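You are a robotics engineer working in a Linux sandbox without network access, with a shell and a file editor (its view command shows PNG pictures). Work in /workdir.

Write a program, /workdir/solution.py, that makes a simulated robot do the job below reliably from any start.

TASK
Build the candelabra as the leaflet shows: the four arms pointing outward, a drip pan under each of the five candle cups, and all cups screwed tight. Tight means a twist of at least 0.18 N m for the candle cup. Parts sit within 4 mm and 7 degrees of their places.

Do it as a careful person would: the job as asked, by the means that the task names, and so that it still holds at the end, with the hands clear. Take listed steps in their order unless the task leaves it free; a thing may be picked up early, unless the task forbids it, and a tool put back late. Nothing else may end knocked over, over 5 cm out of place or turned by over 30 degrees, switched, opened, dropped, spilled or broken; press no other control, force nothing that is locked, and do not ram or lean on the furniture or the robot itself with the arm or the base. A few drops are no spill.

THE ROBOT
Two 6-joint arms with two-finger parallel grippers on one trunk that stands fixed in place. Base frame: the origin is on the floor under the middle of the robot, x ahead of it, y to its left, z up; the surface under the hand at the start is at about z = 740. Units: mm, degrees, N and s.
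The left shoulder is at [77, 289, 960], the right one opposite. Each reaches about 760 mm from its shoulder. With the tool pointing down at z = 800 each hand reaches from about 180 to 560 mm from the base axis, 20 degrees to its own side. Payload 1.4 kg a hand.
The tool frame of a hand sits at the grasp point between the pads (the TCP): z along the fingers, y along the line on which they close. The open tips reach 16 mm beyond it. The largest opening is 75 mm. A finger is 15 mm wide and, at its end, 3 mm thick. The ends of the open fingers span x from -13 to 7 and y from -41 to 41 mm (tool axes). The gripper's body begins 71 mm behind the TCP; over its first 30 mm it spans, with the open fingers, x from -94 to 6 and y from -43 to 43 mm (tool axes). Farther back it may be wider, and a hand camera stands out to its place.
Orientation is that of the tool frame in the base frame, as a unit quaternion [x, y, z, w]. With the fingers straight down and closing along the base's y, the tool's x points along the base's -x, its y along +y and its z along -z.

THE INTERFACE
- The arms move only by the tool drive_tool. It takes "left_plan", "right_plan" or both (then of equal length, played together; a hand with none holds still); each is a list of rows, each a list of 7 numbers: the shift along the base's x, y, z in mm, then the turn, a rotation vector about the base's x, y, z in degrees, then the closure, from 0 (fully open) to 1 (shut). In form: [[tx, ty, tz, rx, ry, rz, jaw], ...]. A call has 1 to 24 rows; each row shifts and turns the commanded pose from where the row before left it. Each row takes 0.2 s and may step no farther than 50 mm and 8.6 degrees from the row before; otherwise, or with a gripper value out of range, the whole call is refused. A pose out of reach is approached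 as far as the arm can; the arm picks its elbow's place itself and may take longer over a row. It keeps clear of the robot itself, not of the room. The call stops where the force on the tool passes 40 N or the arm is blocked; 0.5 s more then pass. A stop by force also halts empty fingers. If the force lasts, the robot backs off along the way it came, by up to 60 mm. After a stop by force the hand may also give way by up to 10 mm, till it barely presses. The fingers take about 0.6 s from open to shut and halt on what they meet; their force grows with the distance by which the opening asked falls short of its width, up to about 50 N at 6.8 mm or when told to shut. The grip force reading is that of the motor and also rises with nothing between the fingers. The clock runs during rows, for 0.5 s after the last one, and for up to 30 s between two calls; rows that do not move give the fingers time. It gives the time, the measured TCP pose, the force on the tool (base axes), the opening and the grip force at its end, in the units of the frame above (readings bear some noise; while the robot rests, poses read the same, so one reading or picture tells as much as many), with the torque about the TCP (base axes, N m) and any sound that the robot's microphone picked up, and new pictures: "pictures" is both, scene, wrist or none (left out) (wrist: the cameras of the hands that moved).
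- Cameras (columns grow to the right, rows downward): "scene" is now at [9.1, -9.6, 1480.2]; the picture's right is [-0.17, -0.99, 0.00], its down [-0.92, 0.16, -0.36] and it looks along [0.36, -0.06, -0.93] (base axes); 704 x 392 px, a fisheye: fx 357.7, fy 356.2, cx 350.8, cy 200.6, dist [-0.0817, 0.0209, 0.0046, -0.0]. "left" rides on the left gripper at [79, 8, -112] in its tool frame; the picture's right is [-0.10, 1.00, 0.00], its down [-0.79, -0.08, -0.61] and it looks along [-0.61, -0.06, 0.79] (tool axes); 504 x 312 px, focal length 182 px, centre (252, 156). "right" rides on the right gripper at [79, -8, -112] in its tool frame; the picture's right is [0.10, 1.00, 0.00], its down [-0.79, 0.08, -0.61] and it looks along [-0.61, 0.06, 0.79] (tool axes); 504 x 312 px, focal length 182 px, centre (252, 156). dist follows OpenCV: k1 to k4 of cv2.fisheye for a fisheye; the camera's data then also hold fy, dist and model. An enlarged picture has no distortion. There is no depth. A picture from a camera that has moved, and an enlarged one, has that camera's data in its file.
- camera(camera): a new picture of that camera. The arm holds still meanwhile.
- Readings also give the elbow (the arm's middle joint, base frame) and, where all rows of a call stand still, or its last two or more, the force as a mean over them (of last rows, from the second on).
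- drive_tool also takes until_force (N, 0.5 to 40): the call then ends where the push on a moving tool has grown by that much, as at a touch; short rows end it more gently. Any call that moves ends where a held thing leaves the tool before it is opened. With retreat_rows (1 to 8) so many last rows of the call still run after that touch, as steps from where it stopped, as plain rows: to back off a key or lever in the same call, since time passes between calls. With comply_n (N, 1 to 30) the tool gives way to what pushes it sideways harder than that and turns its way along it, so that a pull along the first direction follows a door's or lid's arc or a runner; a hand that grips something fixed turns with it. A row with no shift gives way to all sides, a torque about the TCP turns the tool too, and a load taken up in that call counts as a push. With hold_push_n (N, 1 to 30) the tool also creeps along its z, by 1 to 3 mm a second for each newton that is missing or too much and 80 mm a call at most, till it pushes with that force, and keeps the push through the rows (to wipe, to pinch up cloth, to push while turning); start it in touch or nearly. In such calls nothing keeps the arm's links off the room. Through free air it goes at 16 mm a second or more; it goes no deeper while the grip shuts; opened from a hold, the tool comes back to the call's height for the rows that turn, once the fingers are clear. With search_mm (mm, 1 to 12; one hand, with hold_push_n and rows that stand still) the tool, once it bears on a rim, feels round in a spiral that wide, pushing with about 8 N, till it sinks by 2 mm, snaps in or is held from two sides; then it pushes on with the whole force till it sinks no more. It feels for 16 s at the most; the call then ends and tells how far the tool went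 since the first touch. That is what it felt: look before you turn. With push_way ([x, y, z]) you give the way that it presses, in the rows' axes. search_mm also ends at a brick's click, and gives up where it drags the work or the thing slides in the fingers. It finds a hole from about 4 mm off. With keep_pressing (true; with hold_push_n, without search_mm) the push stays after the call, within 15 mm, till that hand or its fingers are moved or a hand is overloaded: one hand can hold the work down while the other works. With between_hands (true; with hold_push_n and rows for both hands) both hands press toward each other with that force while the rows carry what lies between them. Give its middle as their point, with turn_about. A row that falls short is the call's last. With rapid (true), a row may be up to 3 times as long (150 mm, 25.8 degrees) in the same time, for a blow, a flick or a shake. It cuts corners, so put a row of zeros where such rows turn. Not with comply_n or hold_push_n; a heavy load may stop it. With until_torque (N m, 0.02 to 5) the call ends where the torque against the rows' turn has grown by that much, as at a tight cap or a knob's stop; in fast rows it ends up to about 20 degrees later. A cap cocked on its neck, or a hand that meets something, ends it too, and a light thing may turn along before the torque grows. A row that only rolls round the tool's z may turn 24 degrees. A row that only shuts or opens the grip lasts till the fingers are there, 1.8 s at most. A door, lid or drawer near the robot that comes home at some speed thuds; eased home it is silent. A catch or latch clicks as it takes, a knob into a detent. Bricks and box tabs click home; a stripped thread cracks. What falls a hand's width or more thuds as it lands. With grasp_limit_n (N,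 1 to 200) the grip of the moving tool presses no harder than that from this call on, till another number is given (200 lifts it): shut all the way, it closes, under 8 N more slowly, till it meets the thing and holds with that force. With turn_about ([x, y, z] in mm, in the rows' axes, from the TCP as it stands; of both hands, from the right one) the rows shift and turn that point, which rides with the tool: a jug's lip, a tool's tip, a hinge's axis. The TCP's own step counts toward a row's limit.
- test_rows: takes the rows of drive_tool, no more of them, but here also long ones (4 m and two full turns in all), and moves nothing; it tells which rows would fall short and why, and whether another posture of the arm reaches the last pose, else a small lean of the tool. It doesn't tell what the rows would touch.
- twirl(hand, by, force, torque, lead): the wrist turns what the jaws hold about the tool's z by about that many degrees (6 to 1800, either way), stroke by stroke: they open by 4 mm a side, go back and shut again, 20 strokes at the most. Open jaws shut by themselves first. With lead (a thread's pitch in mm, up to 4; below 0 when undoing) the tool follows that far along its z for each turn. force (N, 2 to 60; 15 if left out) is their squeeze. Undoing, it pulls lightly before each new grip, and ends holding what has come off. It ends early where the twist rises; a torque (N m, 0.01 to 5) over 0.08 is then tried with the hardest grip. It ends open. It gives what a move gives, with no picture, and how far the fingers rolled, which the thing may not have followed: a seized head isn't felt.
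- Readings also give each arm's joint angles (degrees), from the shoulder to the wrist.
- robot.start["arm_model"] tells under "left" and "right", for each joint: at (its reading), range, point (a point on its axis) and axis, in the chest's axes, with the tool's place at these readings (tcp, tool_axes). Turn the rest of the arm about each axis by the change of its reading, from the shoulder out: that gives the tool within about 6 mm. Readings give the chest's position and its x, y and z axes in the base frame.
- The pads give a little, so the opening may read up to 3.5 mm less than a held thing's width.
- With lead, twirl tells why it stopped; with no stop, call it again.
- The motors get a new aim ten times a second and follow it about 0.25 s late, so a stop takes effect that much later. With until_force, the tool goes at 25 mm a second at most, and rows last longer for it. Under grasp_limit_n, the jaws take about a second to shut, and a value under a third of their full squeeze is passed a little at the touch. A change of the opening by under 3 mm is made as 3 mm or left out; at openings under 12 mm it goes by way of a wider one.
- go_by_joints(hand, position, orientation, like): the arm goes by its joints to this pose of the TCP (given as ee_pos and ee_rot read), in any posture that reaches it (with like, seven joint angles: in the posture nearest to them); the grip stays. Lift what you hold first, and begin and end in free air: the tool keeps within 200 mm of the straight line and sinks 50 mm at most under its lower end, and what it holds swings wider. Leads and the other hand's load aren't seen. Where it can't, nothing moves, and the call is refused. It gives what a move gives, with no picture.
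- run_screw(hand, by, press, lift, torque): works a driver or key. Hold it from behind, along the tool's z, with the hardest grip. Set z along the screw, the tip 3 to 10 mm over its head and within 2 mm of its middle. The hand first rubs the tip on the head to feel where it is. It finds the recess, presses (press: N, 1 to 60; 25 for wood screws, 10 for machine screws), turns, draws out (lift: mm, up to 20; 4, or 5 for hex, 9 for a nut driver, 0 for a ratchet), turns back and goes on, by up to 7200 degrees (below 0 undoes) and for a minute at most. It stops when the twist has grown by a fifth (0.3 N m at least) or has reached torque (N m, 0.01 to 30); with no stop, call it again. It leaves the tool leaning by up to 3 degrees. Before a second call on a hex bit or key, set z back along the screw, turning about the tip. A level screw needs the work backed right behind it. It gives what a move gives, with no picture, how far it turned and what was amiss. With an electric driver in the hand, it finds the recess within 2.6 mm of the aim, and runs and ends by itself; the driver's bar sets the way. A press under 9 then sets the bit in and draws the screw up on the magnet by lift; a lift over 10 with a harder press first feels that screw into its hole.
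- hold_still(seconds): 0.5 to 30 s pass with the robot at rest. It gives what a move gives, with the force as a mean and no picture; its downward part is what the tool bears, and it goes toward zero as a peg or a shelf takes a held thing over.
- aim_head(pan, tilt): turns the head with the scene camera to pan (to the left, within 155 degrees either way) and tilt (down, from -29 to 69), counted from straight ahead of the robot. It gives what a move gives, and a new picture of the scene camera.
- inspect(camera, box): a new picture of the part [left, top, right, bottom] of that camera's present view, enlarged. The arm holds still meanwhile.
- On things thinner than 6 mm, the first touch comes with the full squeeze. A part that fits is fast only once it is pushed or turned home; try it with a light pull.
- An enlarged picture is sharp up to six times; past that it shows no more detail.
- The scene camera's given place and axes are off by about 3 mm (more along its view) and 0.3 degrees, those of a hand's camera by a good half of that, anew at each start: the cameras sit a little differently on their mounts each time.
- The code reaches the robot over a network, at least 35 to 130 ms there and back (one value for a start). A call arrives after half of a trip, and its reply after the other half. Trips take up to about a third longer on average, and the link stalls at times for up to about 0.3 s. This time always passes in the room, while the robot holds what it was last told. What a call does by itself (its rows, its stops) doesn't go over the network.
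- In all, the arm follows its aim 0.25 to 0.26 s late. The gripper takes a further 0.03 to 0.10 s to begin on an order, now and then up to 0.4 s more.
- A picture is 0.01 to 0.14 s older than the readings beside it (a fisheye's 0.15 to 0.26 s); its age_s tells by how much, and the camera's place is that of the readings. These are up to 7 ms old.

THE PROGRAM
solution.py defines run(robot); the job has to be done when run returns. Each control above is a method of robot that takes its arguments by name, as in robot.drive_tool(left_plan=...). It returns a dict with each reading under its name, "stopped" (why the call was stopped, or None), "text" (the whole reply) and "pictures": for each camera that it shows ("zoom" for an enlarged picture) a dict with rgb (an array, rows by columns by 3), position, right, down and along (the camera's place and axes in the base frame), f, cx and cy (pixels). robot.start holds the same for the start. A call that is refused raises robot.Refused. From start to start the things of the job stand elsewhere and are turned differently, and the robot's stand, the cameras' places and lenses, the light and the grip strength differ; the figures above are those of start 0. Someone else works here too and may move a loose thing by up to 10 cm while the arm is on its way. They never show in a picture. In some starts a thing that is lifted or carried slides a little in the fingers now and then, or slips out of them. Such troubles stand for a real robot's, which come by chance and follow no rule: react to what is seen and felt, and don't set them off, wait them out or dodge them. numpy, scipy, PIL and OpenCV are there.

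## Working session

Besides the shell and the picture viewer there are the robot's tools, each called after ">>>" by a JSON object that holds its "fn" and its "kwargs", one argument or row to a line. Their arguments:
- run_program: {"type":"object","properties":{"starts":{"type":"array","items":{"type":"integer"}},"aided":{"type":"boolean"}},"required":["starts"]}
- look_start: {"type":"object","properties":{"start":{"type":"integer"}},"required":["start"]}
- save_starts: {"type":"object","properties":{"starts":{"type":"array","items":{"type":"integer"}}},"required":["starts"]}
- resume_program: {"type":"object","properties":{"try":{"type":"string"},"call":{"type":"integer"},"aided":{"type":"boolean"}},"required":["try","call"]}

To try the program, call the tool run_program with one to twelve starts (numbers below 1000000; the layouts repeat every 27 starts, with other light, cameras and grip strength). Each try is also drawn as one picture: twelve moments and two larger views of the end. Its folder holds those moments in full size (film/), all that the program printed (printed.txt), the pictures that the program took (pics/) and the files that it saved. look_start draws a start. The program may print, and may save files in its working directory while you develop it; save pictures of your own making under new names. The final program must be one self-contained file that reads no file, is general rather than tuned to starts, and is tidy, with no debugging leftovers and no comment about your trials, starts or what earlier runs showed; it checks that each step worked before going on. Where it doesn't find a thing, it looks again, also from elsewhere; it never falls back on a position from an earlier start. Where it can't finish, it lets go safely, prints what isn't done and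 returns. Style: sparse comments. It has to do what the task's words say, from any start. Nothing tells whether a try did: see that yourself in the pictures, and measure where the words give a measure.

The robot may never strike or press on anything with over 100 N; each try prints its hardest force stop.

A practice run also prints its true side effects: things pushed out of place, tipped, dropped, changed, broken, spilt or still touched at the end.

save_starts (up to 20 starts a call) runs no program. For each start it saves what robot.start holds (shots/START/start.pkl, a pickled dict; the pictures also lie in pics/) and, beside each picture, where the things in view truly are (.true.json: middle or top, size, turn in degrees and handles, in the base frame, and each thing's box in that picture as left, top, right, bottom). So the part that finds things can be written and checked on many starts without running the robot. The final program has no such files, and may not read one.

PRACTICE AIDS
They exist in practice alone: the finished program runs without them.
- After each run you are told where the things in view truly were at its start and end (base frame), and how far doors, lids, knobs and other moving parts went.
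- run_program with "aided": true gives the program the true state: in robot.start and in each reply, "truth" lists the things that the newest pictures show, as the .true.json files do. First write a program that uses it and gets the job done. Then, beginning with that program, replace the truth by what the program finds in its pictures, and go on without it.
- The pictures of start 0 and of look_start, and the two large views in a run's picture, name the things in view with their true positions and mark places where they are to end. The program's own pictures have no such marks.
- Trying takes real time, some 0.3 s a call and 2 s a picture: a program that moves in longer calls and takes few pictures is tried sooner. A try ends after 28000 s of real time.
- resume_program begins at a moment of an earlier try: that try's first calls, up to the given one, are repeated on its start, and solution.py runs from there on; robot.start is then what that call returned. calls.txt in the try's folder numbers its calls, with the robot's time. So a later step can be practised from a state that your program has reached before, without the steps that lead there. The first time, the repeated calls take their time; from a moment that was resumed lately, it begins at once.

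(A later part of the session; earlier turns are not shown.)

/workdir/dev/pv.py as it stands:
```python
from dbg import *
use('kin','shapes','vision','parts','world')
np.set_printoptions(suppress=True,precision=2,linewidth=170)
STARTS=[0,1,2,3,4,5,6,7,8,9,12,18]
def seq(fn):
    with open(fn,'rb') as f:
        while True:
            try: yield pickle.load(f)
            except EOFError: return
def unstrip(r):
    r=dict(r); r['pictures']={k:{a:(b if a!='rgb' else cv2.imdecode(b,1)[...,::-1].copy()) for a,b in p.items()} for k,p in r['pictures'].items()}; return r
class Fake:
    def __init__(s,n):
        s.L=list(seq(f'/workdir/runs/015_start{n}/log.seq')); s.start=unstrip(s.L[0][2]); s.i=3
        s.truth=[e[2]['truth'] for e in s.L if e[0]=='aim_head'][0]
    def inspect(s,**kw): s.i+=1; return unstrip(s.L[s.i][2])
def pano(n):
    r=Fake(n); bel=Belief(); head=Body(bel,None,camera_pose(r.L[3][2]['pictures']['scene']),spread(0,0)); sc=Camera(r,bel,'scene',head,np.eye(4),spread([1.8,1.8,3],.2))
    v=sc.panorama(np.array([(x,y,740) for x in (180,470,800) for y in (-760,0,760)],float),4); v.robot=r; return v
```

```bash
cd /workdir/dev; cat finder.py rec.py mock.py lg.py; ls ../runs ../runs/016_start1 | head -60
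```

```text
COUNTS = {"foot": 1, "stem": 1, "bead": 1, "hub": 1, "arm": 4, "neck": 1, "pan": 5, "cup": 5, "rack": 1}
LEAFLET_HEIGHT, LEAFLET_LEAN = 300.0, 15.0
ON_TABLE = spread([4, 4, 0.2], [0.1, 0.1, 6])
LYING = spread([4, 4, 1.5], [5, 5, 8])
PROPPED = spread([4, 4, 4], [9, 9, 8])


def resting(kind, down):
    """The pose in which a part rests on the table with that side down."""
    shape = SHAPES[kind]
    planes = ConvexHull(shape.p - shape.middle).equations
    face = planes[np.argmax(planes[:, :3] @ down / -planes[:, 3])]
    r = Rot.align_vectors([-UP], [face[:3]])[0].as_matrix()
    return pose(r, -r @ shape.middle - face[3] * UP)


def postures():
    """The ways in which parts may be found: kind, pose about the middle, doubt, and turns to try."""
    centred = {kind: pose(np.eye(3), shape.middle * [-1, -1, 0]) for kind, shape in SHAPES.items()}
    usual = [(kind, centred[kind], ON_TABLE, {"arm": range(0, 360, 10), "rack": range(0, 180, 6)}.get(kind, [0])) for kind in SHAPES]
    usual += [("hub", pose(rz(turn), [0, 0, 0]), spread([4, 4, 0.2], [0.1, 0.1, 12]), [0]) for turn in (22, 45, 67)]
    odd = [("arm", resting("arm", [0, side, 0]), LYING, range(0, 360, 10)) for side in (1, -1)]
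    odd += [(kind, resting(kind, [0, 1, 0]), LYING, range(0, 360, 15)) for kind in ("cup", "stem", "neck", "hub")]
    odd += [(kind, resting(kind, UP), ON_TABLE, [0]) for kind in ("cup", "pan")]
    propped = [("arm", pose(ry(pitch), 33 * UP) @ pose(np.eye(3), -SHAPES["arm"].middle), PROPPED, range(0, 360, 10))
               for pitch in (-10, 0, 10)]
    return usual, odd, propped


USUAL, ODD, ON_RACK = postures()
Sighting = namedtuple("Sighting", "kind pose doubt rank")


class Finder:
    """Finds the table and what is on it in one large picture, by colour and outline."""

    def __init__(self, view):
        self.view = view
        self.k = min(1.0, 0.8 / view.scale(view.ground(view.size / 2, TABLE)))
        small = cv2.resize(view.rgb, None, fx=self.k, fy=self.k, interpolation=cv2.INTER_AREA)
        r, g, b = np.moveaxis(cv2.GaussianBlur(small.astype(np.float32), (0, 0), 0.6), 2, 0)
        self.light = r + g + b + 20
        self.warmth, self.green = (r - b) / self.light, (g - r) / self.light
        cloth = self.green > 0.5 * np.percentile(self.green, 92)
        self.cloth = [np.median(a[cloth]) for a in (self.light, self.warmth, self.green)]
        self.weights = None

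    def pixels(self, p):
        return (self.view.project(p) + 0.5) * self.k - 0.5

    def ground(self, u, z=TABLE):
        return self.view.ground((np.array(u, float) + 0.5) / self.k - 0.5, z)

    def area(self, points):
        mask = np.zeros(self.light.shape, np.uint8)
        return cv2.fillConvexPoly(mask, cv2.convexHull(self.pixels(points).clip(-2e4, 2e4).round().astype(np.int32)), 1) > 0

    def outline(self, mask, size):
        """The convex outline of the mask's largest patch."""
        mask = cv2.morphologyEx(mask.astype(np.uint8), cv2.MORPH_OPEN, np.ones((size, size), np.uint8))
        patches = cv2.findContours(mask, cv2.RETR_EXTERNAL, cv2.CHAIN_APPROX_SIMPLE)[0]
        return cv2.approxPolyDP(cv2.convexHull(max(patches, key=cv2.contourArea)), 3, True)[:, 0] if patches else None

    def furniture(self):
        """The table's outline and points on the leaflet."""
        table = self.ground(self.outline(cv2.blur(self.green, (5, 5)) > 0.45 * self.cloth[2], 7))
        paper = (self.light > 1.7 * self.cloth[0]) & (self.warmth < self.cloth[1] + 0.095) & self.area(table)
        corners = self.outline(ndimage.binary_closing(ndimage.binary_opening(paper, np.ones((5, 5))), np.ones((3, 61))), 9)
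        if corners is None:
            return table, np.zeros((0, 3))
        corners = self.ground(corners)
        a, b = max(zip(corners, np.roll(corners, 1, 0)), key=lambda e: abs(e[0][1] - e[1][1]) - 2 * max(e[0][0], e[1][0]))
        back = np.cross(b - a, UP) / np.linalg.norm(b - a) * np.sign(b[1] - a[1])
        rise = LEAFLET_HEIGHT * (np.cos(np.radians(LEAFLET_LEAN)) * UP + np.sin(np.radians(LEAFLET_LEAN)) * back)
        return table, np.array([a + s * (b - a) + t * rise for s in np.linspace(0, 1, 36) for t in np.linspace(0, 1, 25)])

    def stencil(self, shape, t):
        """The shape's silhouette and the corner of its box."""
        meshes = [self.pixels(apply(t, m[:, ::max(1, m.shape[1] // 12)])) for m in shape.meshes]
        every = np.vstack([m.reshape(-1, 2) for m in meshes])
        corner = np.floor(every.min(0)).astype(int)
        mask = np.zeros((np.ceil(every.max(0)).astype(int) + 1 - corner)[::-1], np.float32)
        for mesh in meshes:
            mesh = np.round(mesh - corner).astype(np.int32)
            for i in range(len(mesh) - 1):
                cv2.fillConvexPoly(mask, cv2.convexHull(mesh[i:i + 2].reshape(-1, 2)), 1)
        return mask, corner

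    def covered(self, shape, t):
        mask, corner = self.stencil(shape, t)
        return cv2.warpAffine(mask, np.c_[np.eye(2), corner].astype(float), self.light.shape[::-1]) > 0

    def prepare(self, table, leaflet):
        """Weighs each pixel: 1 for a part, -1 for bare table and 0 where it cannot tell."""
        tint = np.abs(self.warmth - self.cloth[1])
        part = (tint > 0.075) | (self.light > 2.4 * self.cloth[0])
        self.weights = np.where(part, 1, np.where(tint < 0.05, -1, 0)).astype(np.float32)
        self.weights[~self.area(table) | (self.light < 22)] = 0
        if len(leaflet):
            self.weights[cv2.dilate(self.area(leaflet).astype(np.uint8), np.ones((7, 7), np.uint8)) > 0] = 0

    def gone(self, shape, t):
        mask = self.covered(shape, t)
        return (self.weights[mask] < 0).sum() > 0.3 * mask.sum()

    def explain(self, kind, t):
        mask = self.covered(SHAPES[kind], t)
        if not mask.any():
            return
        self.weights[(cv2.dilate(mask.astype(np.uint8), np.ones((5, 5), np.uint8)) > 0) & (self.weights > 0)] = 0
        if kind == "rack":
            lit = ndimage.binary_erosion(mask & (self.light > 0.55 * np.median(self.light[mask])))
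            green, warmth = (a[lit] - np.median(a[lit]) for a in (self.green, self.warmth))
            unlike = np.hypot(green / 0.015, warmth / 0.04)
            self.weights[lit] = np.where(unlike > 1, 1, np.where(unlike < 0.6, -0.5, 0))

    def guesses(self, box, ways):
        """For each posture its best silhouette matches near the box: score, kind, pose and doubt."""
        middle = box[:2] + box[2:] / 2
        found = []
        for kind, rest, doubt, turns in ways:
            shape, scores = SHAPES[kind], []
            height = TABLE + apply(rest, shape.middle)[2]
            place = self.ground(middle, height)
            for turn in turns:
                t = pose(rz(turn), [*place[:2], TABLE]) @ rest
                mask, corner = self.stencil(shape, t)
                size = np.array(mask.shape[::-1])
                low = np.minimum(box[:2], box[:2] + box[2:] - size) - size // 5
                span = np.maximum(box[2:], 2 * size - box[2:]) + 2 * (size // 5)
                window = cv2.warpAffine(self.weights, np.c_[np.eye(2), -low].astype(float), tuple(map(int, span)))
                _, score, _, at = cv2.minMaxLoc(cv2.matchTemplate(window, mask, cv2.TM_CCORR))
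                t[:3, 3] += self.ground(middle + low + at - corner, height) - place
                scores.append((score - 0.15 * mask.sum(), kind, t, doubt))
            peaks = [s for i, s in enumerate(scores) if s[0] >= max(scores[i - 1][0], scores[(i + 1) % len(scores)][0])]
            found += sorted(peaks, key=lambda s: -s[0])[:2]
        return found

    def identify(self, guesses, others):
        best, top = None, max((g[0] for g in guesses), default=0)
        for score, kind, t, doubt in sorted(guesses, key=lambda g: -g[0])[:8]:
            if score > max(0.6 * top, 40):
                shape = SHAPES[kind]
                fit = locate([self.view], [(shape, t)], apply(t, shape.middle), doubt, others, 2)
                rank = fit.quality + 0.3 * (score / top - 1)
                if not best or rank > best.rank:
                    best = Sighting(kind, fit.move @ t, doubt, rank)
        return best

    def search(self, known):
        """Sightings of whatever the known things, as pairs of kind and pose, leave unexplained."""
        found, known = [], list(known)
        for kind, t in sorted(known, key=lambda k: k[0] != "rack"):
            self.explain(kind, t)
        for _ in range(40):
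            solid = cv2.morphologyEx((self.weights > 0).astype(np.uint8), cv2.MORPH_OPEN, np.ones((2, 2), np.uint8))
            count, labels, stats, _ = cv2.connectedComponentsWithStats(cv2.dilate(solid, np.ones((5, 5), np.uint8)))
            patch = 1 + np.argmax(np.r_[stats[1:, 4], 0])
            if patch == count or stats[patch, 4] < 280:
                break
            box = stats[patch, :4]
            place = self.ground(box[:2] + box[2:] / 2)
            size = stats[patch, 4] / (self.k * self.view.scale(place)) ** 2
            others = [(SHAPES[kind], t) for kind, t in known if np.linalg.norm(t[:2, 3] - place[:2]) < 200]
            by_rack = any(shape is SHAPES["rack"] and np.linalg.norm(t[:2, 3] - place[:2]) < 125 for shape, t in others)
            guesses = self.guesses(box, [w for w in USUAL if size > {"rack": 6000, "foot": 2500}.get(w[0], 0)])
            best = self.identify(guesses, others)
            if not best or best.rank < 0.75:
                more = self.identify(self.guesses(box, ODD + ON_RACK * by_rack), others)
                if more and (not best or more.rank > best.rank + 0.03):
                    best = more
            before = (self.weights > 0).sum()
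            if best and best.rank > 0.5:
                found.append(best)
                known.append(best[:2])
                self.explain(*best[:2])
            if before - (self.weights > 0).sum() < 30:
                self.weights[labels == patch] = 0
        return found


import pickle, time, json, builtins
TM=[]; T0=time.time(); REPLAY=None
def seq(fn):
    with open(fn,'rb') as f:
        while True:
            try: yield pickle.load(f)
            except EOFError: return
def strip(r):
    r=dict(r); r['pictures']={k:{a:(b if a!='rgb' else cv2.imencode('.png',b[...,::-1])[1]) for a,b in p.items()} for k,p in (r.get('pictures') or {}).items()}; return r
def unstrip(r):
    r=dict(r); r['pictures']={k:{a:(b if a!='rgb' else cv2.imdecode(b,1)[...,::-1].copy()) for a,b in p.items()} for k,p in r['pictures'].items()}; return r
class Rec:
    def __init__(s,robot):
        s.r=robot; s.Refused=robot.Refused; s.n=0; s.clock=0; s.f=open('log.seq','wb'); s.left=0; s.start=robot.start
        if REPLAY: s.old=seq('/workdir/runs/%s/log.seq'%REPLAY[0]); s.left=REPLAY[1]; s.start=unstrip(next(s.old)[2])
        pickle.dump(('start',{},strip(s.start)),s.f)
    def __getattr__(s,name):
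        def g(**kw):
            t0=time.time(); c0=s.clock
            if s.n<s.left:
                e=next(s.old); r=unstrip(e[2]); assert e[0]==name,(s.n,name,e[0])
            else: r=getattr(s.r,name)(**kw); TM.append((name,time.time()-t0,r.get('clock',c0)-c0))
            s.n+=1; s.clock=r.get('clock',s.clock); s.last=r; pickle.dump((name,kw,strip(r)),s.f); s.f.flush()
            if r.get('stopped'): print('   STOP',s.n,name,r['stopped'][:150])
            if 'heard' in r: print('   HEARD',s.n,r['heard'])
            return r
        return g
def dump():
    print('real %.0f cpu %.0f'%(time.time()-T0,time.process_time()),{n:(sum(a==n for a,_,_ in TM),round(sum(b for a,b,_ in TM if a==n)),round(sum(c for a,_,c in TM if a==n))) for n in {a for a,_,_ in TM}})
np.set_printoptions(suppress=True,precision=2,linewidth=170)
def draw(view,group,others=(),im=None,k=1.0,col=(0,0,255)):
    if im is None: im=cv2.resize(view.rgb[...,::-1],None,fx=k,fy=k,interpolation=cv2.INTER_CUBIC)
    p,d,l=view.edges(group,others)
    for a,b in zip(view.project(p-d*l[:,None]*.25),view.project(p+d*l[:,None]*.25)):
        cv2.line(im,tuple(int(v) for v in ((a+.5)*k-.5)*16),tuple(int(v) for v in ((b+.5)*k-.5)*16),col,1,cv2.LINE_AA,4)
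    return im
from pv import *
import builtins
use('hand','finder','plans','bench','job')
D=pickle.load(open('sight.pkl','rb'))
def furn(n):
    fn=f'/tmp/furn{n}.pkl'
    if not os.path.exists(fn):
        v=pano(n); pickle.dump((Finder(v).furniture(),v.robot.start),open(fn,'wb'))
    return pickle.load(open(fn,'rb'))
class Robot:
    class Refused(Exception): pass
    def __init__(s,start):
        s.start=start; s.r={k:v for k,v in start.items() if k!='pictures'}; s.clock=0; s.n=0; s.cmd={}
    def drive_tool(s,rapid=False,**kw):
        side='left' if 'left_plan' in kw else 'right'; h=s.job.hands[side=='right']; c=s.cmd.get(side,h.read); J=s.job; s.n+=1; s.clock+=.5
        pts=J.obstacles(J.other(h).pose,h.held); g=99; rm=99; stopped=None; w=h.width
        for row in kw[side+'_plan']:
            k=3 if rapid else 1; assert np.linalg.norm(row[:3])<=50*k and np.linalg.norm(row[3:6])<=8.6*k,row
            t=c=s.cmd[side]=pose(rot(np.radians(row[3:6]))@c[:3,:3],c[:3,3]+row[:3]); s.clock+=.2
            w=75*(1-row[6]) or s.width
            if h.held and h.held.kind!='foot':
                p=t@h.held.local; floor=TABLE
                if J.seat and np.linalg.norm(J.seat.pose[:2,3]-p[:2,3])<3: floor=J.seat.pose[2,3]+CUP_REST*(J.seat.kind=='cup')
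                if p[2,3]<floor and p[2,2]>.99: t=raised(t,floor-p[2,3])
            if row[6]<1 or h.held: g=min(g,clearance(t,pts,w,w,20))
            q=h.chain.solve(t); rm=min(rm,np.nan_to_num(np.minimum(q-h.chain.range[:,0],h.chain.range[:,1]-q),nan=-99).min())
        if g<1 or rm<-1: print('    !! gap %.1f room %.0f'%(g,rm),[f.name for f in traceback.extract_stack()[-6:-2]])
        if rm==-99: q=h.q
        Q=np.zeros(7); Q[JOINTS]=q
        s.r.update({side+'_ee_pos':t[:3,3],side+'_ee_rot':Rot.from_matrix(t[:3,:3]).as_quat(),side+'_joint angles':Q,side+'_gripper_width':w,side+'_torque':[0,0,.3*(w<35)],side+'_ft_force':[0,0,3*(t-c)[2,3]],'stopped':stopped})
        return dict(s.r)
import traceback
class M(Job):
    seat=None
    def calibrate(s,h): pass
    def picture(s,*a): return None
    def see(s,*a,**k): return True
    def survey(s):
        for hand in s.hands: s.travel(hand, pose(tool_rot(18 * hand.sign, 45), [240, 370 * hand.sign, TABLE + 410]))
        if s.table is None:
            s.table,s.leaflet=s.furn; s.fixtures=np.vstack([PLATFORM,s.leaflet,walls(s.table)])
            s.things=[Thing(s.belief,k,t,ON_TABLE) for k,t in s.layout]
    def recover(s):
        print('    RECOVER',s.err); 
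        if s.troubles>2: s.troubles=99; raise Failed('mock')
        Job.recover(s)
    def persist(s,step,*a):
        def f(*a):
            try: return step(*a)
            except Failed as e: s.err=(str(e),[f.name for f in traceback.extract_tb(e.__traceback__)][1:]); raise
        return Job.persist(s,f,*a)
    def take(s,t,p):
        s.robot.width=p.width; s.seat=None
        s.log.append('%s%s%.0f/%.0f%s'%(t.kind,p.hand.side[0].upper(),np.degrees(np.arccos(-p.tool[2,2])),p.cost,'*' if p.opening-p.width<12 else '')); Job.take(s,t,p)
    def put_down(s,*a): s.log[-1]+='>'; Job.put_down(s,*a)
    def insert(s,h,seat):
        s.seat=seat; o=Job.insert(s,h,seat); d=seat.offset(h.held)[1]
        if d>5: s.log[-1]+='v%.0f'%d
        return o
    def stroke(s,c):
        h,T=Job.stroke(s,c); s.robot.width=29; s.log.append('(%s %.0f %.0f)'%(h.side[0],np.degrees(np.arccos(-T[0][2,2])),gap_between(T[0],T[1])[1]*(len(T)-1))); return h,T
def trial(n,layout=None,cls=M):
    f,start=furn(n); r=Robot(start); j=cls(r); r.job=j; j.furn=f; j.layout=layout or D[n]; j.log=[]; t0=time.time()
    try: j.build(); ok='ok'
    except Failed as e: ok='FAILED '+str(e)
    print(n,ok,'site',j.site[:2].round(),'%ds robot %d calls %ds cpu'%(r.clock,r.n,time.time()-t0),' '.join(j.log),flush=True); return j
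if __name__=='__main__':
    for n in map(int,sys.argv[1:]) if len(sys.argv)>1 else STARTS: trial(n)
from pv import *
def load(run):
    fn=f'/tmp/{run}.pkl'
    if not os.path.exists(fn): pickle.dump([(a,b,{k:v for k,v in c.items() if k!='pictures'}) for a,b,c in seq(f'/workdir/runs/{run}/log.seq')],open(fn,'wb'))
    return pickle.load(open(fn,'rb'))
if __name__=='__main__':
    L=load(sys.argv[1])
    for i in range(int(sys.argv[2]),int(sys.argv[3])+1):
        n,kw,r=L[i]
        if n=='drive_tool':
            s='left' if 'left_plan' in kw else 'right'; P=np.array(kw[s+'_plan'])
            print(i,s[0],len(P),P.sum(0)[:6].round(1),r[s+'_ee_pos'],np.array(r[s+'_joint angles'])[JOINTS],r[s+'_ft_force'],r[s+'_gripper_width'],r['stopped'] or '',{k:v for k,v in r.items() if not k.startswith(('left','right','chest','head','clock','text','truth','stopped'))} or '')
        else: print(i,n,kw)
../runs:
002_start1
003_start0
004_start12
004_start18
004_start3
004_start7
004_start9
005_start0
006_start0
007_start0
008_start0
009_start0
010_start0
011_start0
011_start1
011_start2
011_start3
012_start0
013_start0
014_start0
015_start0
015_start1
015_start12
015_start18
015_start2
015_start3
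015_start4
015_start5
015_start6
015_start7
015_start8
015_start9
016_start0
016_start1
016_start4
016_start9

../runs/016_start1:
calls.txt
dbg.txt
film
film.png
log.seq
pics
printed.txt
solution.py
v0001.jpg
v0002.jpg
v0014.jpg
v0016.jpg
v0017.jpg
v0018.jpg
v0019.jpg
v0020.jpg
v0021.jpg
v0022.jpg
v0024.jpg
v0025.jpg
v0026.jpg
```

```bash
cd /workdir/runs/016_start1; grep -v '^     [mp]' dbg.txt | cut -c1-260 | head -150
```

```text
14 t10 stock [('bead', 554, 379, 749, 1.0), ('rack', 352, 213, 749, 1.0), ('hub', 521, 297, 753, 1.0), ('cup', 293, -303, 756, 1.0), ('cup', 554, -64, 756, 1.0), ('cup', 276, -237, 756, 1.0), ('cup', 454, -209, 756, 1.0), ('cup', 516, -306, 756, 1.0), ('stem',
30 t22 site [375.  15. 740.] [array([-0.2,  5.1, -0.9,  2. , -0.9,  2. ]), array([-0.3, -1. ,  0.8, -0.6, -0.6,  2.5])]
30 t22 TAKE pan [296.  35. 747.] right lean 15 head 51 cost 4.8 open 64
36 t32   width 45.8 48 [-0.3 -0.6  2.8]
38 t34 PUT pan
50 t48 TAKE pan [390. -46. 746.] right lean 15 head 40 cost 5.1 open 64
57 t56   width 45.8 48 [0.  0.6 0.4]
59 t58 PUT pan
71 t71 TAKE foot [504.  29. 830.] left lean 40 head -26 cost 1.6 open 22
79 t84   width 5.2 5.6 [-0.7  0.8  2.1]
84 t93 TAKE stem [534. 139. 762.] left lean 40 head -20 cost 6.1 open 46
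91 t104   width 28.3 30.4 [-0.8  0.2  1.4]
93 t106 INSERT stem [377.  20. 774.]
103 t112   measure [  2.17 154.08   0.49] [ -2.06   0.72 154.08] sd [0.29 0.44 0.55] F [-0.4  0.1 -0.8] w 28.3
113 t119   measure [  3.95 145.4    0.56] [  3.54  -1.75 145.4 ] sd [0.32 0.53 0.56] F [ 0.  -0.5 -1.3] w 28.3
119 t122   measure [  1.35 153.15   0.35] [ -0.4   -1.36 153.15] sd [0.29 0.41 0.55] F [ 0.  -0.6 -3.2] w 28.3
129 t128   measure [  1.49 144.15   0.37] [  1.47  -0.17 144.15] sd [0.28 0.46 0.53] F [-1.1 -0.4  3.5] w 28.3
136 t132   measure [  0.36 151.88   0.37] [ -0.13   0.28 151.88] sd [0.26 0.4  0.51] F [ 0.4 -0.9 -0.9] w 28.3
147 t139   measure [  7.37 145.36   0.8 ] [  6.83  -2.83 145.35] sd [0.38 0.72 0.5 ] F [-2.1  2.  -2.2] w 28.3
153 t142   measure [  0.89 152.59   0.37] [ -0.8   -0.42 152.59] sd [0.26 0.41 0.49] F [ 1.   0.  -0.5] w 28.3
159 t146   measure [  0.7  139.33   0.45] [  0.7   -0.04 139.33] sd [0.27 0.43 0.47] F [-2.6  1.8 -1.5] w 28.3
162 t152   inserted [ 1.15 46.9   1.51] [-2.5  1.3 -0.3]
166 t155   measure [ 0.09 -0.39  0.17] [-0.   -0.09 -0.39] sd [0.5  0.68 0.39] F [ 0.3 -0.9 -2. ] w 46.5
166 t155 TAKE bead [545. 386. 749.] left lean 35 head 10 cost 2.5 open 51
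172 t165   width 33.9 35 [-0.3 -0.4  2.1]
174 t167 INSERT bead [376.  24. 819.]
184 t174   measure [  1.37 107.63   0.5 ] [ -1.25   0.54 107.63] sd [0.27 0.37 0.38] F [ 0.9 -0.8 -0.4] w 33.9
194 t181   measure [ 1.44 99.15  0.73] [ 1.12 -0.93 99.15] sd [0.33 0.44 0.38] F [-2.5  1.7  0.9] w 33.9
202 t185   measure [  0.58 107.25   0.43] [  0.06  -0.61 107.25] sd [0.29 0.39 0.38] F [-1.1  0.3 -2.3] w 33.9
212 t192   measure [ 0.71 93.58  0.87] [ 0.68  0.07 93.58] sd [0.32 0.43 0.37] F [-0.9 -1.1  0.1] w 33.9
215 t198   inserted [0.83 7.59 1.66] [-1.3 -0.6 -0.6]
219 t201   measure [ 0.4  -0.37  0.43] [ 0.09 -0.39 -0.37] sd [0.28 0.34 0.3 ] F [-0.6 -0.5 -0.9] w 50.8
219 t201 TAKE hub [509. 303. 753.] left lean 20 head 3 cost 1.2 open 62
225 t210   width 45.1 46.3 [0.2 0.5 1. ]
227 t212 INSERT hub [376.  24. 837.]
240 t221   measure [ 1.96 90.72  0.18] [ 1.59 -1.11 90.72] sd [0.27 0.44 0.35] F [-1.2  0.  -3.8] w 45.1
250 t227   measure [ 1.04 75.52  0.69] [ 0.98  0.09 75.52] sd [0.3  0.48 0.35] F [-1.4  1.4 -2.9] w 44.8
254 t234   inserted [ 0.73 -0.68  1.12] [-0.8 -0.1  4.9]
258 t237   measure [ 0.5  -0.49  0.25] [ 0.47  0.17 -0.49] sd [0.25 0.32 0.28] F [ 1.2 -0.6  0.3] w 61.9
258 t237 TAKE arm [611. 340. 766.] left lean 20 head -46 cost 3.9 open 23
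265 t250   width 6.3 7.2 [-4.   0.  -0.1]
267 t252 INSERT arm [387.  13. 839.]
271 t260   inserted [16.15 55.96  3.47] [ 2.1 -0.8  8.4]
271 t260 TROUBLE the arm slipped ['fill_one', 'insert', 'insert', 'check_hold']
271 t260 PUT arm
   STOP 275 drive_tool stopped in row 4 (left hand): the force on the tool changed by as much as was asked; the commanded pose now lies on the row's line, as far along as th
289 t278 stock [('rack', 342, 215, 749, 1.0), ('cup', 288, -303, 756, 1.0), ('cup', 547, -60, 756, 1.0), ('cup', 269, -238, 756, 1.0), ('cup', 448, -207, 756, 1.0), ('cup', 511, -303, 756, 1.0), ('arm', 444, 341, 747, 0.05), ('foot', 375, 24, 830, 1.0), ('neck
289 t278 TAKE arm [481. 155. 766.] left lean 30 head -90 cost 4.3 open 23
296 t294   width 6.3 7.2 [1.3 0.6 1.8]
298 t296 INSERT arm [365.  34. 839.]
310 t304   measure [ 4.32 29.54  0.72] [ 3.94  1.44 29.56] sd [0.39 0.58 0.31] F [ 0.7  0.  -1.9] w 6.3
319 t310   measure [ 8.57 24.41  0.98] [ 7.31 -4.27 24.45] sd [0.38 0.83 0.33] F [-3.2  3.4  5.9] w 6.3
327 t314   measure [ 1.29 29.75  0.43] [ 1.16  0.09 29.76] sd [0.37 0.75 0.31] F [-0.9  1.1 -1.6] w 6.3
336 t320   measure [ 4.9  24.47  1.08] [ 4.75 -0.64 24.49] sd [0.39 0.87 0.33] F [-3.1  3.4  3.7] w 6.3
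344 t324   measure [ 0.53 29.48  0.48] [ 0.25  0.4  29.48] sd [0.35 0.73 0.3 ] F [ 0.7 -0.4 -0.9] w 6.3
353 t330   measure [ 8.8  24.55  1.37] [ 8.62 -1.25 24.59] sd [0.39 0.84 0.31] F [-2.2  0.7  2.2] w 6.3
361 t335   measure [ 0.47 28.75  0.49] [-0.38  0.41 28.74] sd [0.33 0.7  0.29] F [ 0.9 -1.  -0.7] w 6.3
370 t341   measure [ 0.93 18.3   0.39] [ 0.83 -0.29 18.3 ] sd [0.35 0.8  0.31] F [-1.  -0.5  0.2] w 6.3
374 t345   inserted [ 2.11 -1.58  1.9 ] [-3.3  2.8  6.7]
378 t347   measure [1.47 0.37 3.27] [ 1.36 -0.54  0.38] sd [0.3  0.41 0.29] F [-0.4 -0.1 -0.3] w 23.4
378 t347 TAKE arm [239. 274. 766.] left lean 15 head -263 cost 12.8 open 17
387 t362   width 6.3 7.2 [ 0.9  0.  -0.1]
389 t364 INSERT arm [386.  15. 839.]
401 t376   measure [ 1.32 29.77  0.32] [ 0.05  1.58 29.75] sd [0.25 0.32 0.27] F [ 2.2 -2.9  0.3] w 6.3
411 t383   measure [ 1.1  16.58  1.02] [ 0.96 -0.18 16.58] sd [0.3  0.42 0.27] F [-1.4  0.3 -0.6] w 6.3
415 t387   inserted [ 1.25 -0.92  0.92] [ 1.7 -2.7  5.8]
419 t389   measure [ 0.39 -0.08  1.8 ] [ 0.39  0.01 -0.08] sd [0.32 0.36 0.28] F [-0.6  0.8 -0.4] w 23.4
419 t389 TAKE arm [444. 341. 747.] left lean 20 head 64 cost 21.3 open 32
426 t401   width 15.7 16 [2.4 0.9 0.1]
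428 t403 INSERT arm [367.  13. 839.]
439 t414   measure [ 2.28 30.44  5.  ] [-0.52  2.44 30.42] sd [0.28 0.27 0.23] F [ 0.7  0.9 -0.3] w 15.7
452 t424   measure [12.44 25.08  4.3 ] [11.32 -4.98 25.12] sd [0.28 0.29 0.28] F [ 1.1  0.3 -3. ] w 15.7
460 t428   measure [ 2.4  32.38  0.62] [ 2.34  0.72 32.38] sd [0.27 0.27 0.23] F [ 0.4 -1.2 -0.4] w 15.7
474 t438   measure [15.25 25.47  5.77] [13.65 -6.67 25.51] sd [0.27 0.28 0.27] F [-0.5  0.3 -1.1] w 15.7
482 t443   measure [ 2.07 31.71  0.44] [ 0.96 -1.68 31.72] sd [0.29 0.27 0.23] F [-0.2 -1.  -0.1] w 15.7
496 t453   measure [16.94 24.69  5.3 ] [15.86 -5.84 24.72] sd [0.27 0.28 0.27] F [0.1 1.5 0.7] w 15.7
502 t456   measure [ 1.08 31.71  0.55] [ 1.08  0.12 31.71] sd [0.27 0.26 0.23] F [ 0.9 -0.5 -2.7] w 15.7
517 t467   measure [15.62 24.61  5.96] [13.56 -7.66 24.64] sd [0.27 0.28 0.27] F [ 0.2 -0.5 -0.6] w 15.7
524 t471   measure [ 1.45 33.18  0.84] [ 0.78 -1.1  33.19] sd [0.27 0.27 0.23] F [ 0.2 -0.2 -0.2] w 15.7
540 t482   measure [17.85 25.03  6.55] [16.5  -6.76 25.05] sd [0.27 0.28 0.27] F [-0.9  0.6 -1.7] w 15.7
548 t487   measure [ 2.22 32.77  0.76] [ 1.6  -1.44 32.77] sd [0.27 0.26 0.23] F [-1.   1.9  0.4] w 15.7
565 t499   measure [20.49 24.78  8.16] [18.93 -7.8  24.79] sd [0.26 0.28 0.28] F [0.  0.7 1.4] w 15.7
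566 t500   inserted [21.63 26.94  8.66] [-0.3  2.3 -0.6]
566 t500 TROUBLE the arm would not go on ['fill_one', 'insert', 'insert']
566 t500 PUT arm
   HEARD 570 thud, thud
583 t520 stock [('rack', 341, 215, 749, 1.0), ('cup', 288, -303, 756, 1.0), ('cup', 547, -60, 756, 1.0), ('cup', 269, -238, 756, 1.0), ('cup', 447, -207, 756, 1.0), ('cup', 511, -303, 756, 1.0), ('foot', 375, 24, 830, 1.0), ('neck', 342, 381, 758, 1.0), ('pan'
583 t520 TAKE arm [386. 431. 747.] left lean 20 head 25 cost 22.1 open 32
593 t537   width 15.4 16 [-1.2 -0.7  0.6]
595 t539 INSERT arm [384.  35. 839.]
606 t549   measure [ 0.69 29.87  0.46] [ 0.12  0.76 29.86] sd [0.26 0.39 0.22] F [ 0.3 -0.2 -3. ] w 15.4
618 t557   measure [ 0.7  22.16  6.23] [ 0.68  0.31 22.16] sd [0.27 0.42 0.22] F [ 1.1 -0.5 -0.9] w 15.4
624 t560   measure [ 1.59 27.97  1.2 ] [-1.41 -0.55 27.98] sd [0.24 0.38 0.21] F [ 0.  -1.1 -0.5] w 15.4
634 t567   measure [ 3.56 23.81  1.59] [ 2.97 -1.97 23.81] sd [0.26 0.41 0.23] F [-1.3  0.9 -0.5] w 15.4
641 t571   measure [ 0.92 30.12  0.76] [ 0.41 -0.77 30.12] sd [0.24 0.4  0.22] F [ 0.9 -0.6 -2.2] w 15.4
652 t578   measure [ 2.92 23.    2.06] [ 2.32 -1.78 23.  ] sd [0.25 0.41 0.23] F [-0.1  0.6 -2.1] w 15.4
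658 t582   measure [ 0.39 29.6   1.29] [ 0.44  0.17 29.6 ] sd [0.24 0.4  0.22] F [ 0.6 -0.5  0.5] w 15.4
669 t589   measure [ 3.22 23.09  1.64] [ 2.54 -1.99 23.09] sd [0.25 0.42 0.24] F [-1.1  0.7 -1.4] w 15.4
676 t593   measure [ 1.19 30.98  0.7 ] [-0.15 -1.1  30.99] sd [0.24 0.4  0.23] F [-0.9 -0.4 -2.4] w 15.4
687 t601   measure [ 6.15 24.45  1.47] [ 6.04 -1.37 24.44] sd [0.25 0.42 0.24] F [ 0.7 -1.  -2.6] w 15.4
694 t604   measure [ 0.65 30.37  0.73] [-0.17 -0.53 30.37] sd [0.24 0.41 0.23] F [-1.  -0.7 -0.2] w 15.4
703 t610   measure [ 2.9  24.36  1.26] [ 2.66 -1.26 24.35] sd [0.25 0.42 0.24] F [-1.5 -0.4  1.9] w 15.4
704 t611   inserted [ 3.55 24.93  1.33] [-0.7  1.2 -1.5]
704 t611 TROUBLE the arm would not go on ['fill_one', 'insert', 'insert']
704 t611 PUT arm
   HEARD 708 thud, thud
720 t628 stock [('rack', 341, 215, 749, 1.0), ('cup', 287, -303, 756, 1.0), ('cup', 546, -60, 756, 1.0), ('cup', 269, -238, 756, 1.0), ('cup', 447, -207, 756, 1.0), ('cup', 510, -303, 756, 1.0), ('foot', 375, 24, 830, 1.0), ('neck', 341, 381, 758, 1.0), ('pan'
720 t628 TAKE pan [ 353. -218.  746.] right lean 15 head 11 cost 4.3 open 64
727 t669   width 46.5 48 [-0.4  0.   1.4]
729 t670 PUT pan
742 t684 TAKE cup [ 447. -207.  756.] right lean 10 head 10 cost 3.9 open 45
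749 t721   width 25.9 29 [ 0.  -1.2 -0.4]
751 t723 PUT cup
762 t733 TAKE pan [ 474. -142.  746.] right lean 15 head 20 cost 4.2 open 64
768 t769   width 45.8 48 [1.4 0.4 3.1]
770 t771 PUT pan
781 t780 TAKE pan [ 469. -140.  746.] right lean 15 head 20 cost 4.2 open 64
788 t814   width 45.8 48 [-1.5 -0.4  0.2]
   STOP 789 drive_tool stopped in row 7 (right hand): the held thing left the tool; the commanded pose is now the measured one
789 t816 TROUBLE the pan slipped ['fill_one', 'choose', 'make_room', '<genexpr>', 'shift', 'pick', 'check_hold']
802 t827 stock [('rack', 341, 215, 749, 1.0), ('cup', 287, -303, 756, 1.0), ('cup', 546, -60, 756, 1.0), ('cup', 269, -238, 756, 1.0), ('cup', 450, -241, 756, 1.0), ('cup', 510, -303, 756, 1.0), ('foot', 375, 24, 830, 1.0), ('neck', 342, 380, 758, 1.0), ('pan'
802 t827 TAKE pan [ 462. -139.  746.] right lean 15 head 20 cost 4.2 open 64
809 t870   width 45.8 48 [1.5 0.1 2.4]
811 t872 PUT pan
823 t883 TAKE pan [ 470. -140.  746.] right lean 15 head 21 cost 4.2 open 64
829 t918   width 46.2 48 [ 0.4  0.2 -0.3]
831 t920 PUT pan
841 t930 TAKE pan [ 470. -140.  746.] right lean 15 head 20 cost 4.2 open 64
847 t964   width 46.2 48 [-0.5 -0.5  0.1]
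849 t966 PUT pan
860 t976 TAKE pan [ 470. -141.  746.] right lean 15 head 20 cost 4.2 open 64
866 t1008   width 45.8 48 [-0.7 -0.8  2.2]
   STOP 867 drive_tool stopped in row 7 (right hand): the held thing left the tool; the commanded pose is now the measured one
867 t1011 TROUBLE the pan slipped ['fill_one', 'choose', 'make_room', '<genexpr>', 'shift', 'pick', 'check_hold']
880 t1021 stock [('rack', 341, 215, 749, 1.0), ('cup', 287, -303, 756, 1.0), ('cup', 546, -60, 756, 1.0), ('cup', 269, -238, 756, 1.0), ('cup', 450, -241, 756, 1.0), ('cup', 510, -303, 756, 1.0), ('foot', 375, 24, 830, 1.0), ('neck', 342, 380, 758, 1.0), ('pan
880 t1021 TAKE pan [ 459. -142.  746.] right lean 15 head 20 cost 4.2 open 64
885 t1059   width 64.0 48 [-0.4  0.5  0.8]
885 t1059 TROUBLE the pan was not in its place ['fill_one', 'choose', 'make_room', '<genexpr>', 'shift', 'pick', 'take', 'take']
898 t1069 stock [('rack', 341, 215, 749, 1.0), ('cup', 287, -303, 756, 1.0), ('cup', 546, -60, 756, 1.0), ('cup', 269, -238, 756, 1.0), ('cup', 450, -241, 756, 1.0), ('cup', 510, -303, 756, 1.0), ('foot', 375, 24, 830, 1.0), ('neck', 342, 380, 758, 1.0), ('pan
898 t1069 TAKE pan [ 292. -111.  746.] left lean 15 head -60 cost 2.6 open 64
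909 t1116   width 64.0 48 [-0.2  0.2  0. ]
909 t1116 TROUBLE the fingers missed the pan ['fill_one', 'choose', 'make_room', '<genexpr>', 'shift', 'pick', 'take', 'take']
925 t1139 stock [('rack', 341, 215, 749, 1.0), ('cup', 287, -303, 756, 1.0), ('cup', 546, -60, 756, 1.0), ('cup', 269, -238, 756, 1.0), ('cup', 450, -241, 756, 1.0), ('cup', 510, -303, 756, 1.0), ('foot', 375, 24, 830, 1.0), ('neck', 341, 380, 758, 1.0), ('pan
925 t1139 TAKE pan [ 292. -111.  746.] left lean 15 head -60 cost 2.6 open 64
936 t1187   width 63.3 48 [ 0.2  1.5 -0.5]
936 t1187 TROUBLE the fingers missed the pan ['fill_one', 'choose', 'make_room', '<genexpr>', 'shift', 'pick', 'take', 'take']
936 t1187 TROUBLE in recover no way was clear ['recover', 'survey', 'travel']
936 t1187 TROUBLE in recover no way was clear ['recover', 'survey', 'travel']
936 t1187 TROUBLE in recover no way was clear ['recover', 'survey', 'travel']
936 t1187 TROUBLE in recover no way was clear ['recover', 'survey', 'travel']
```

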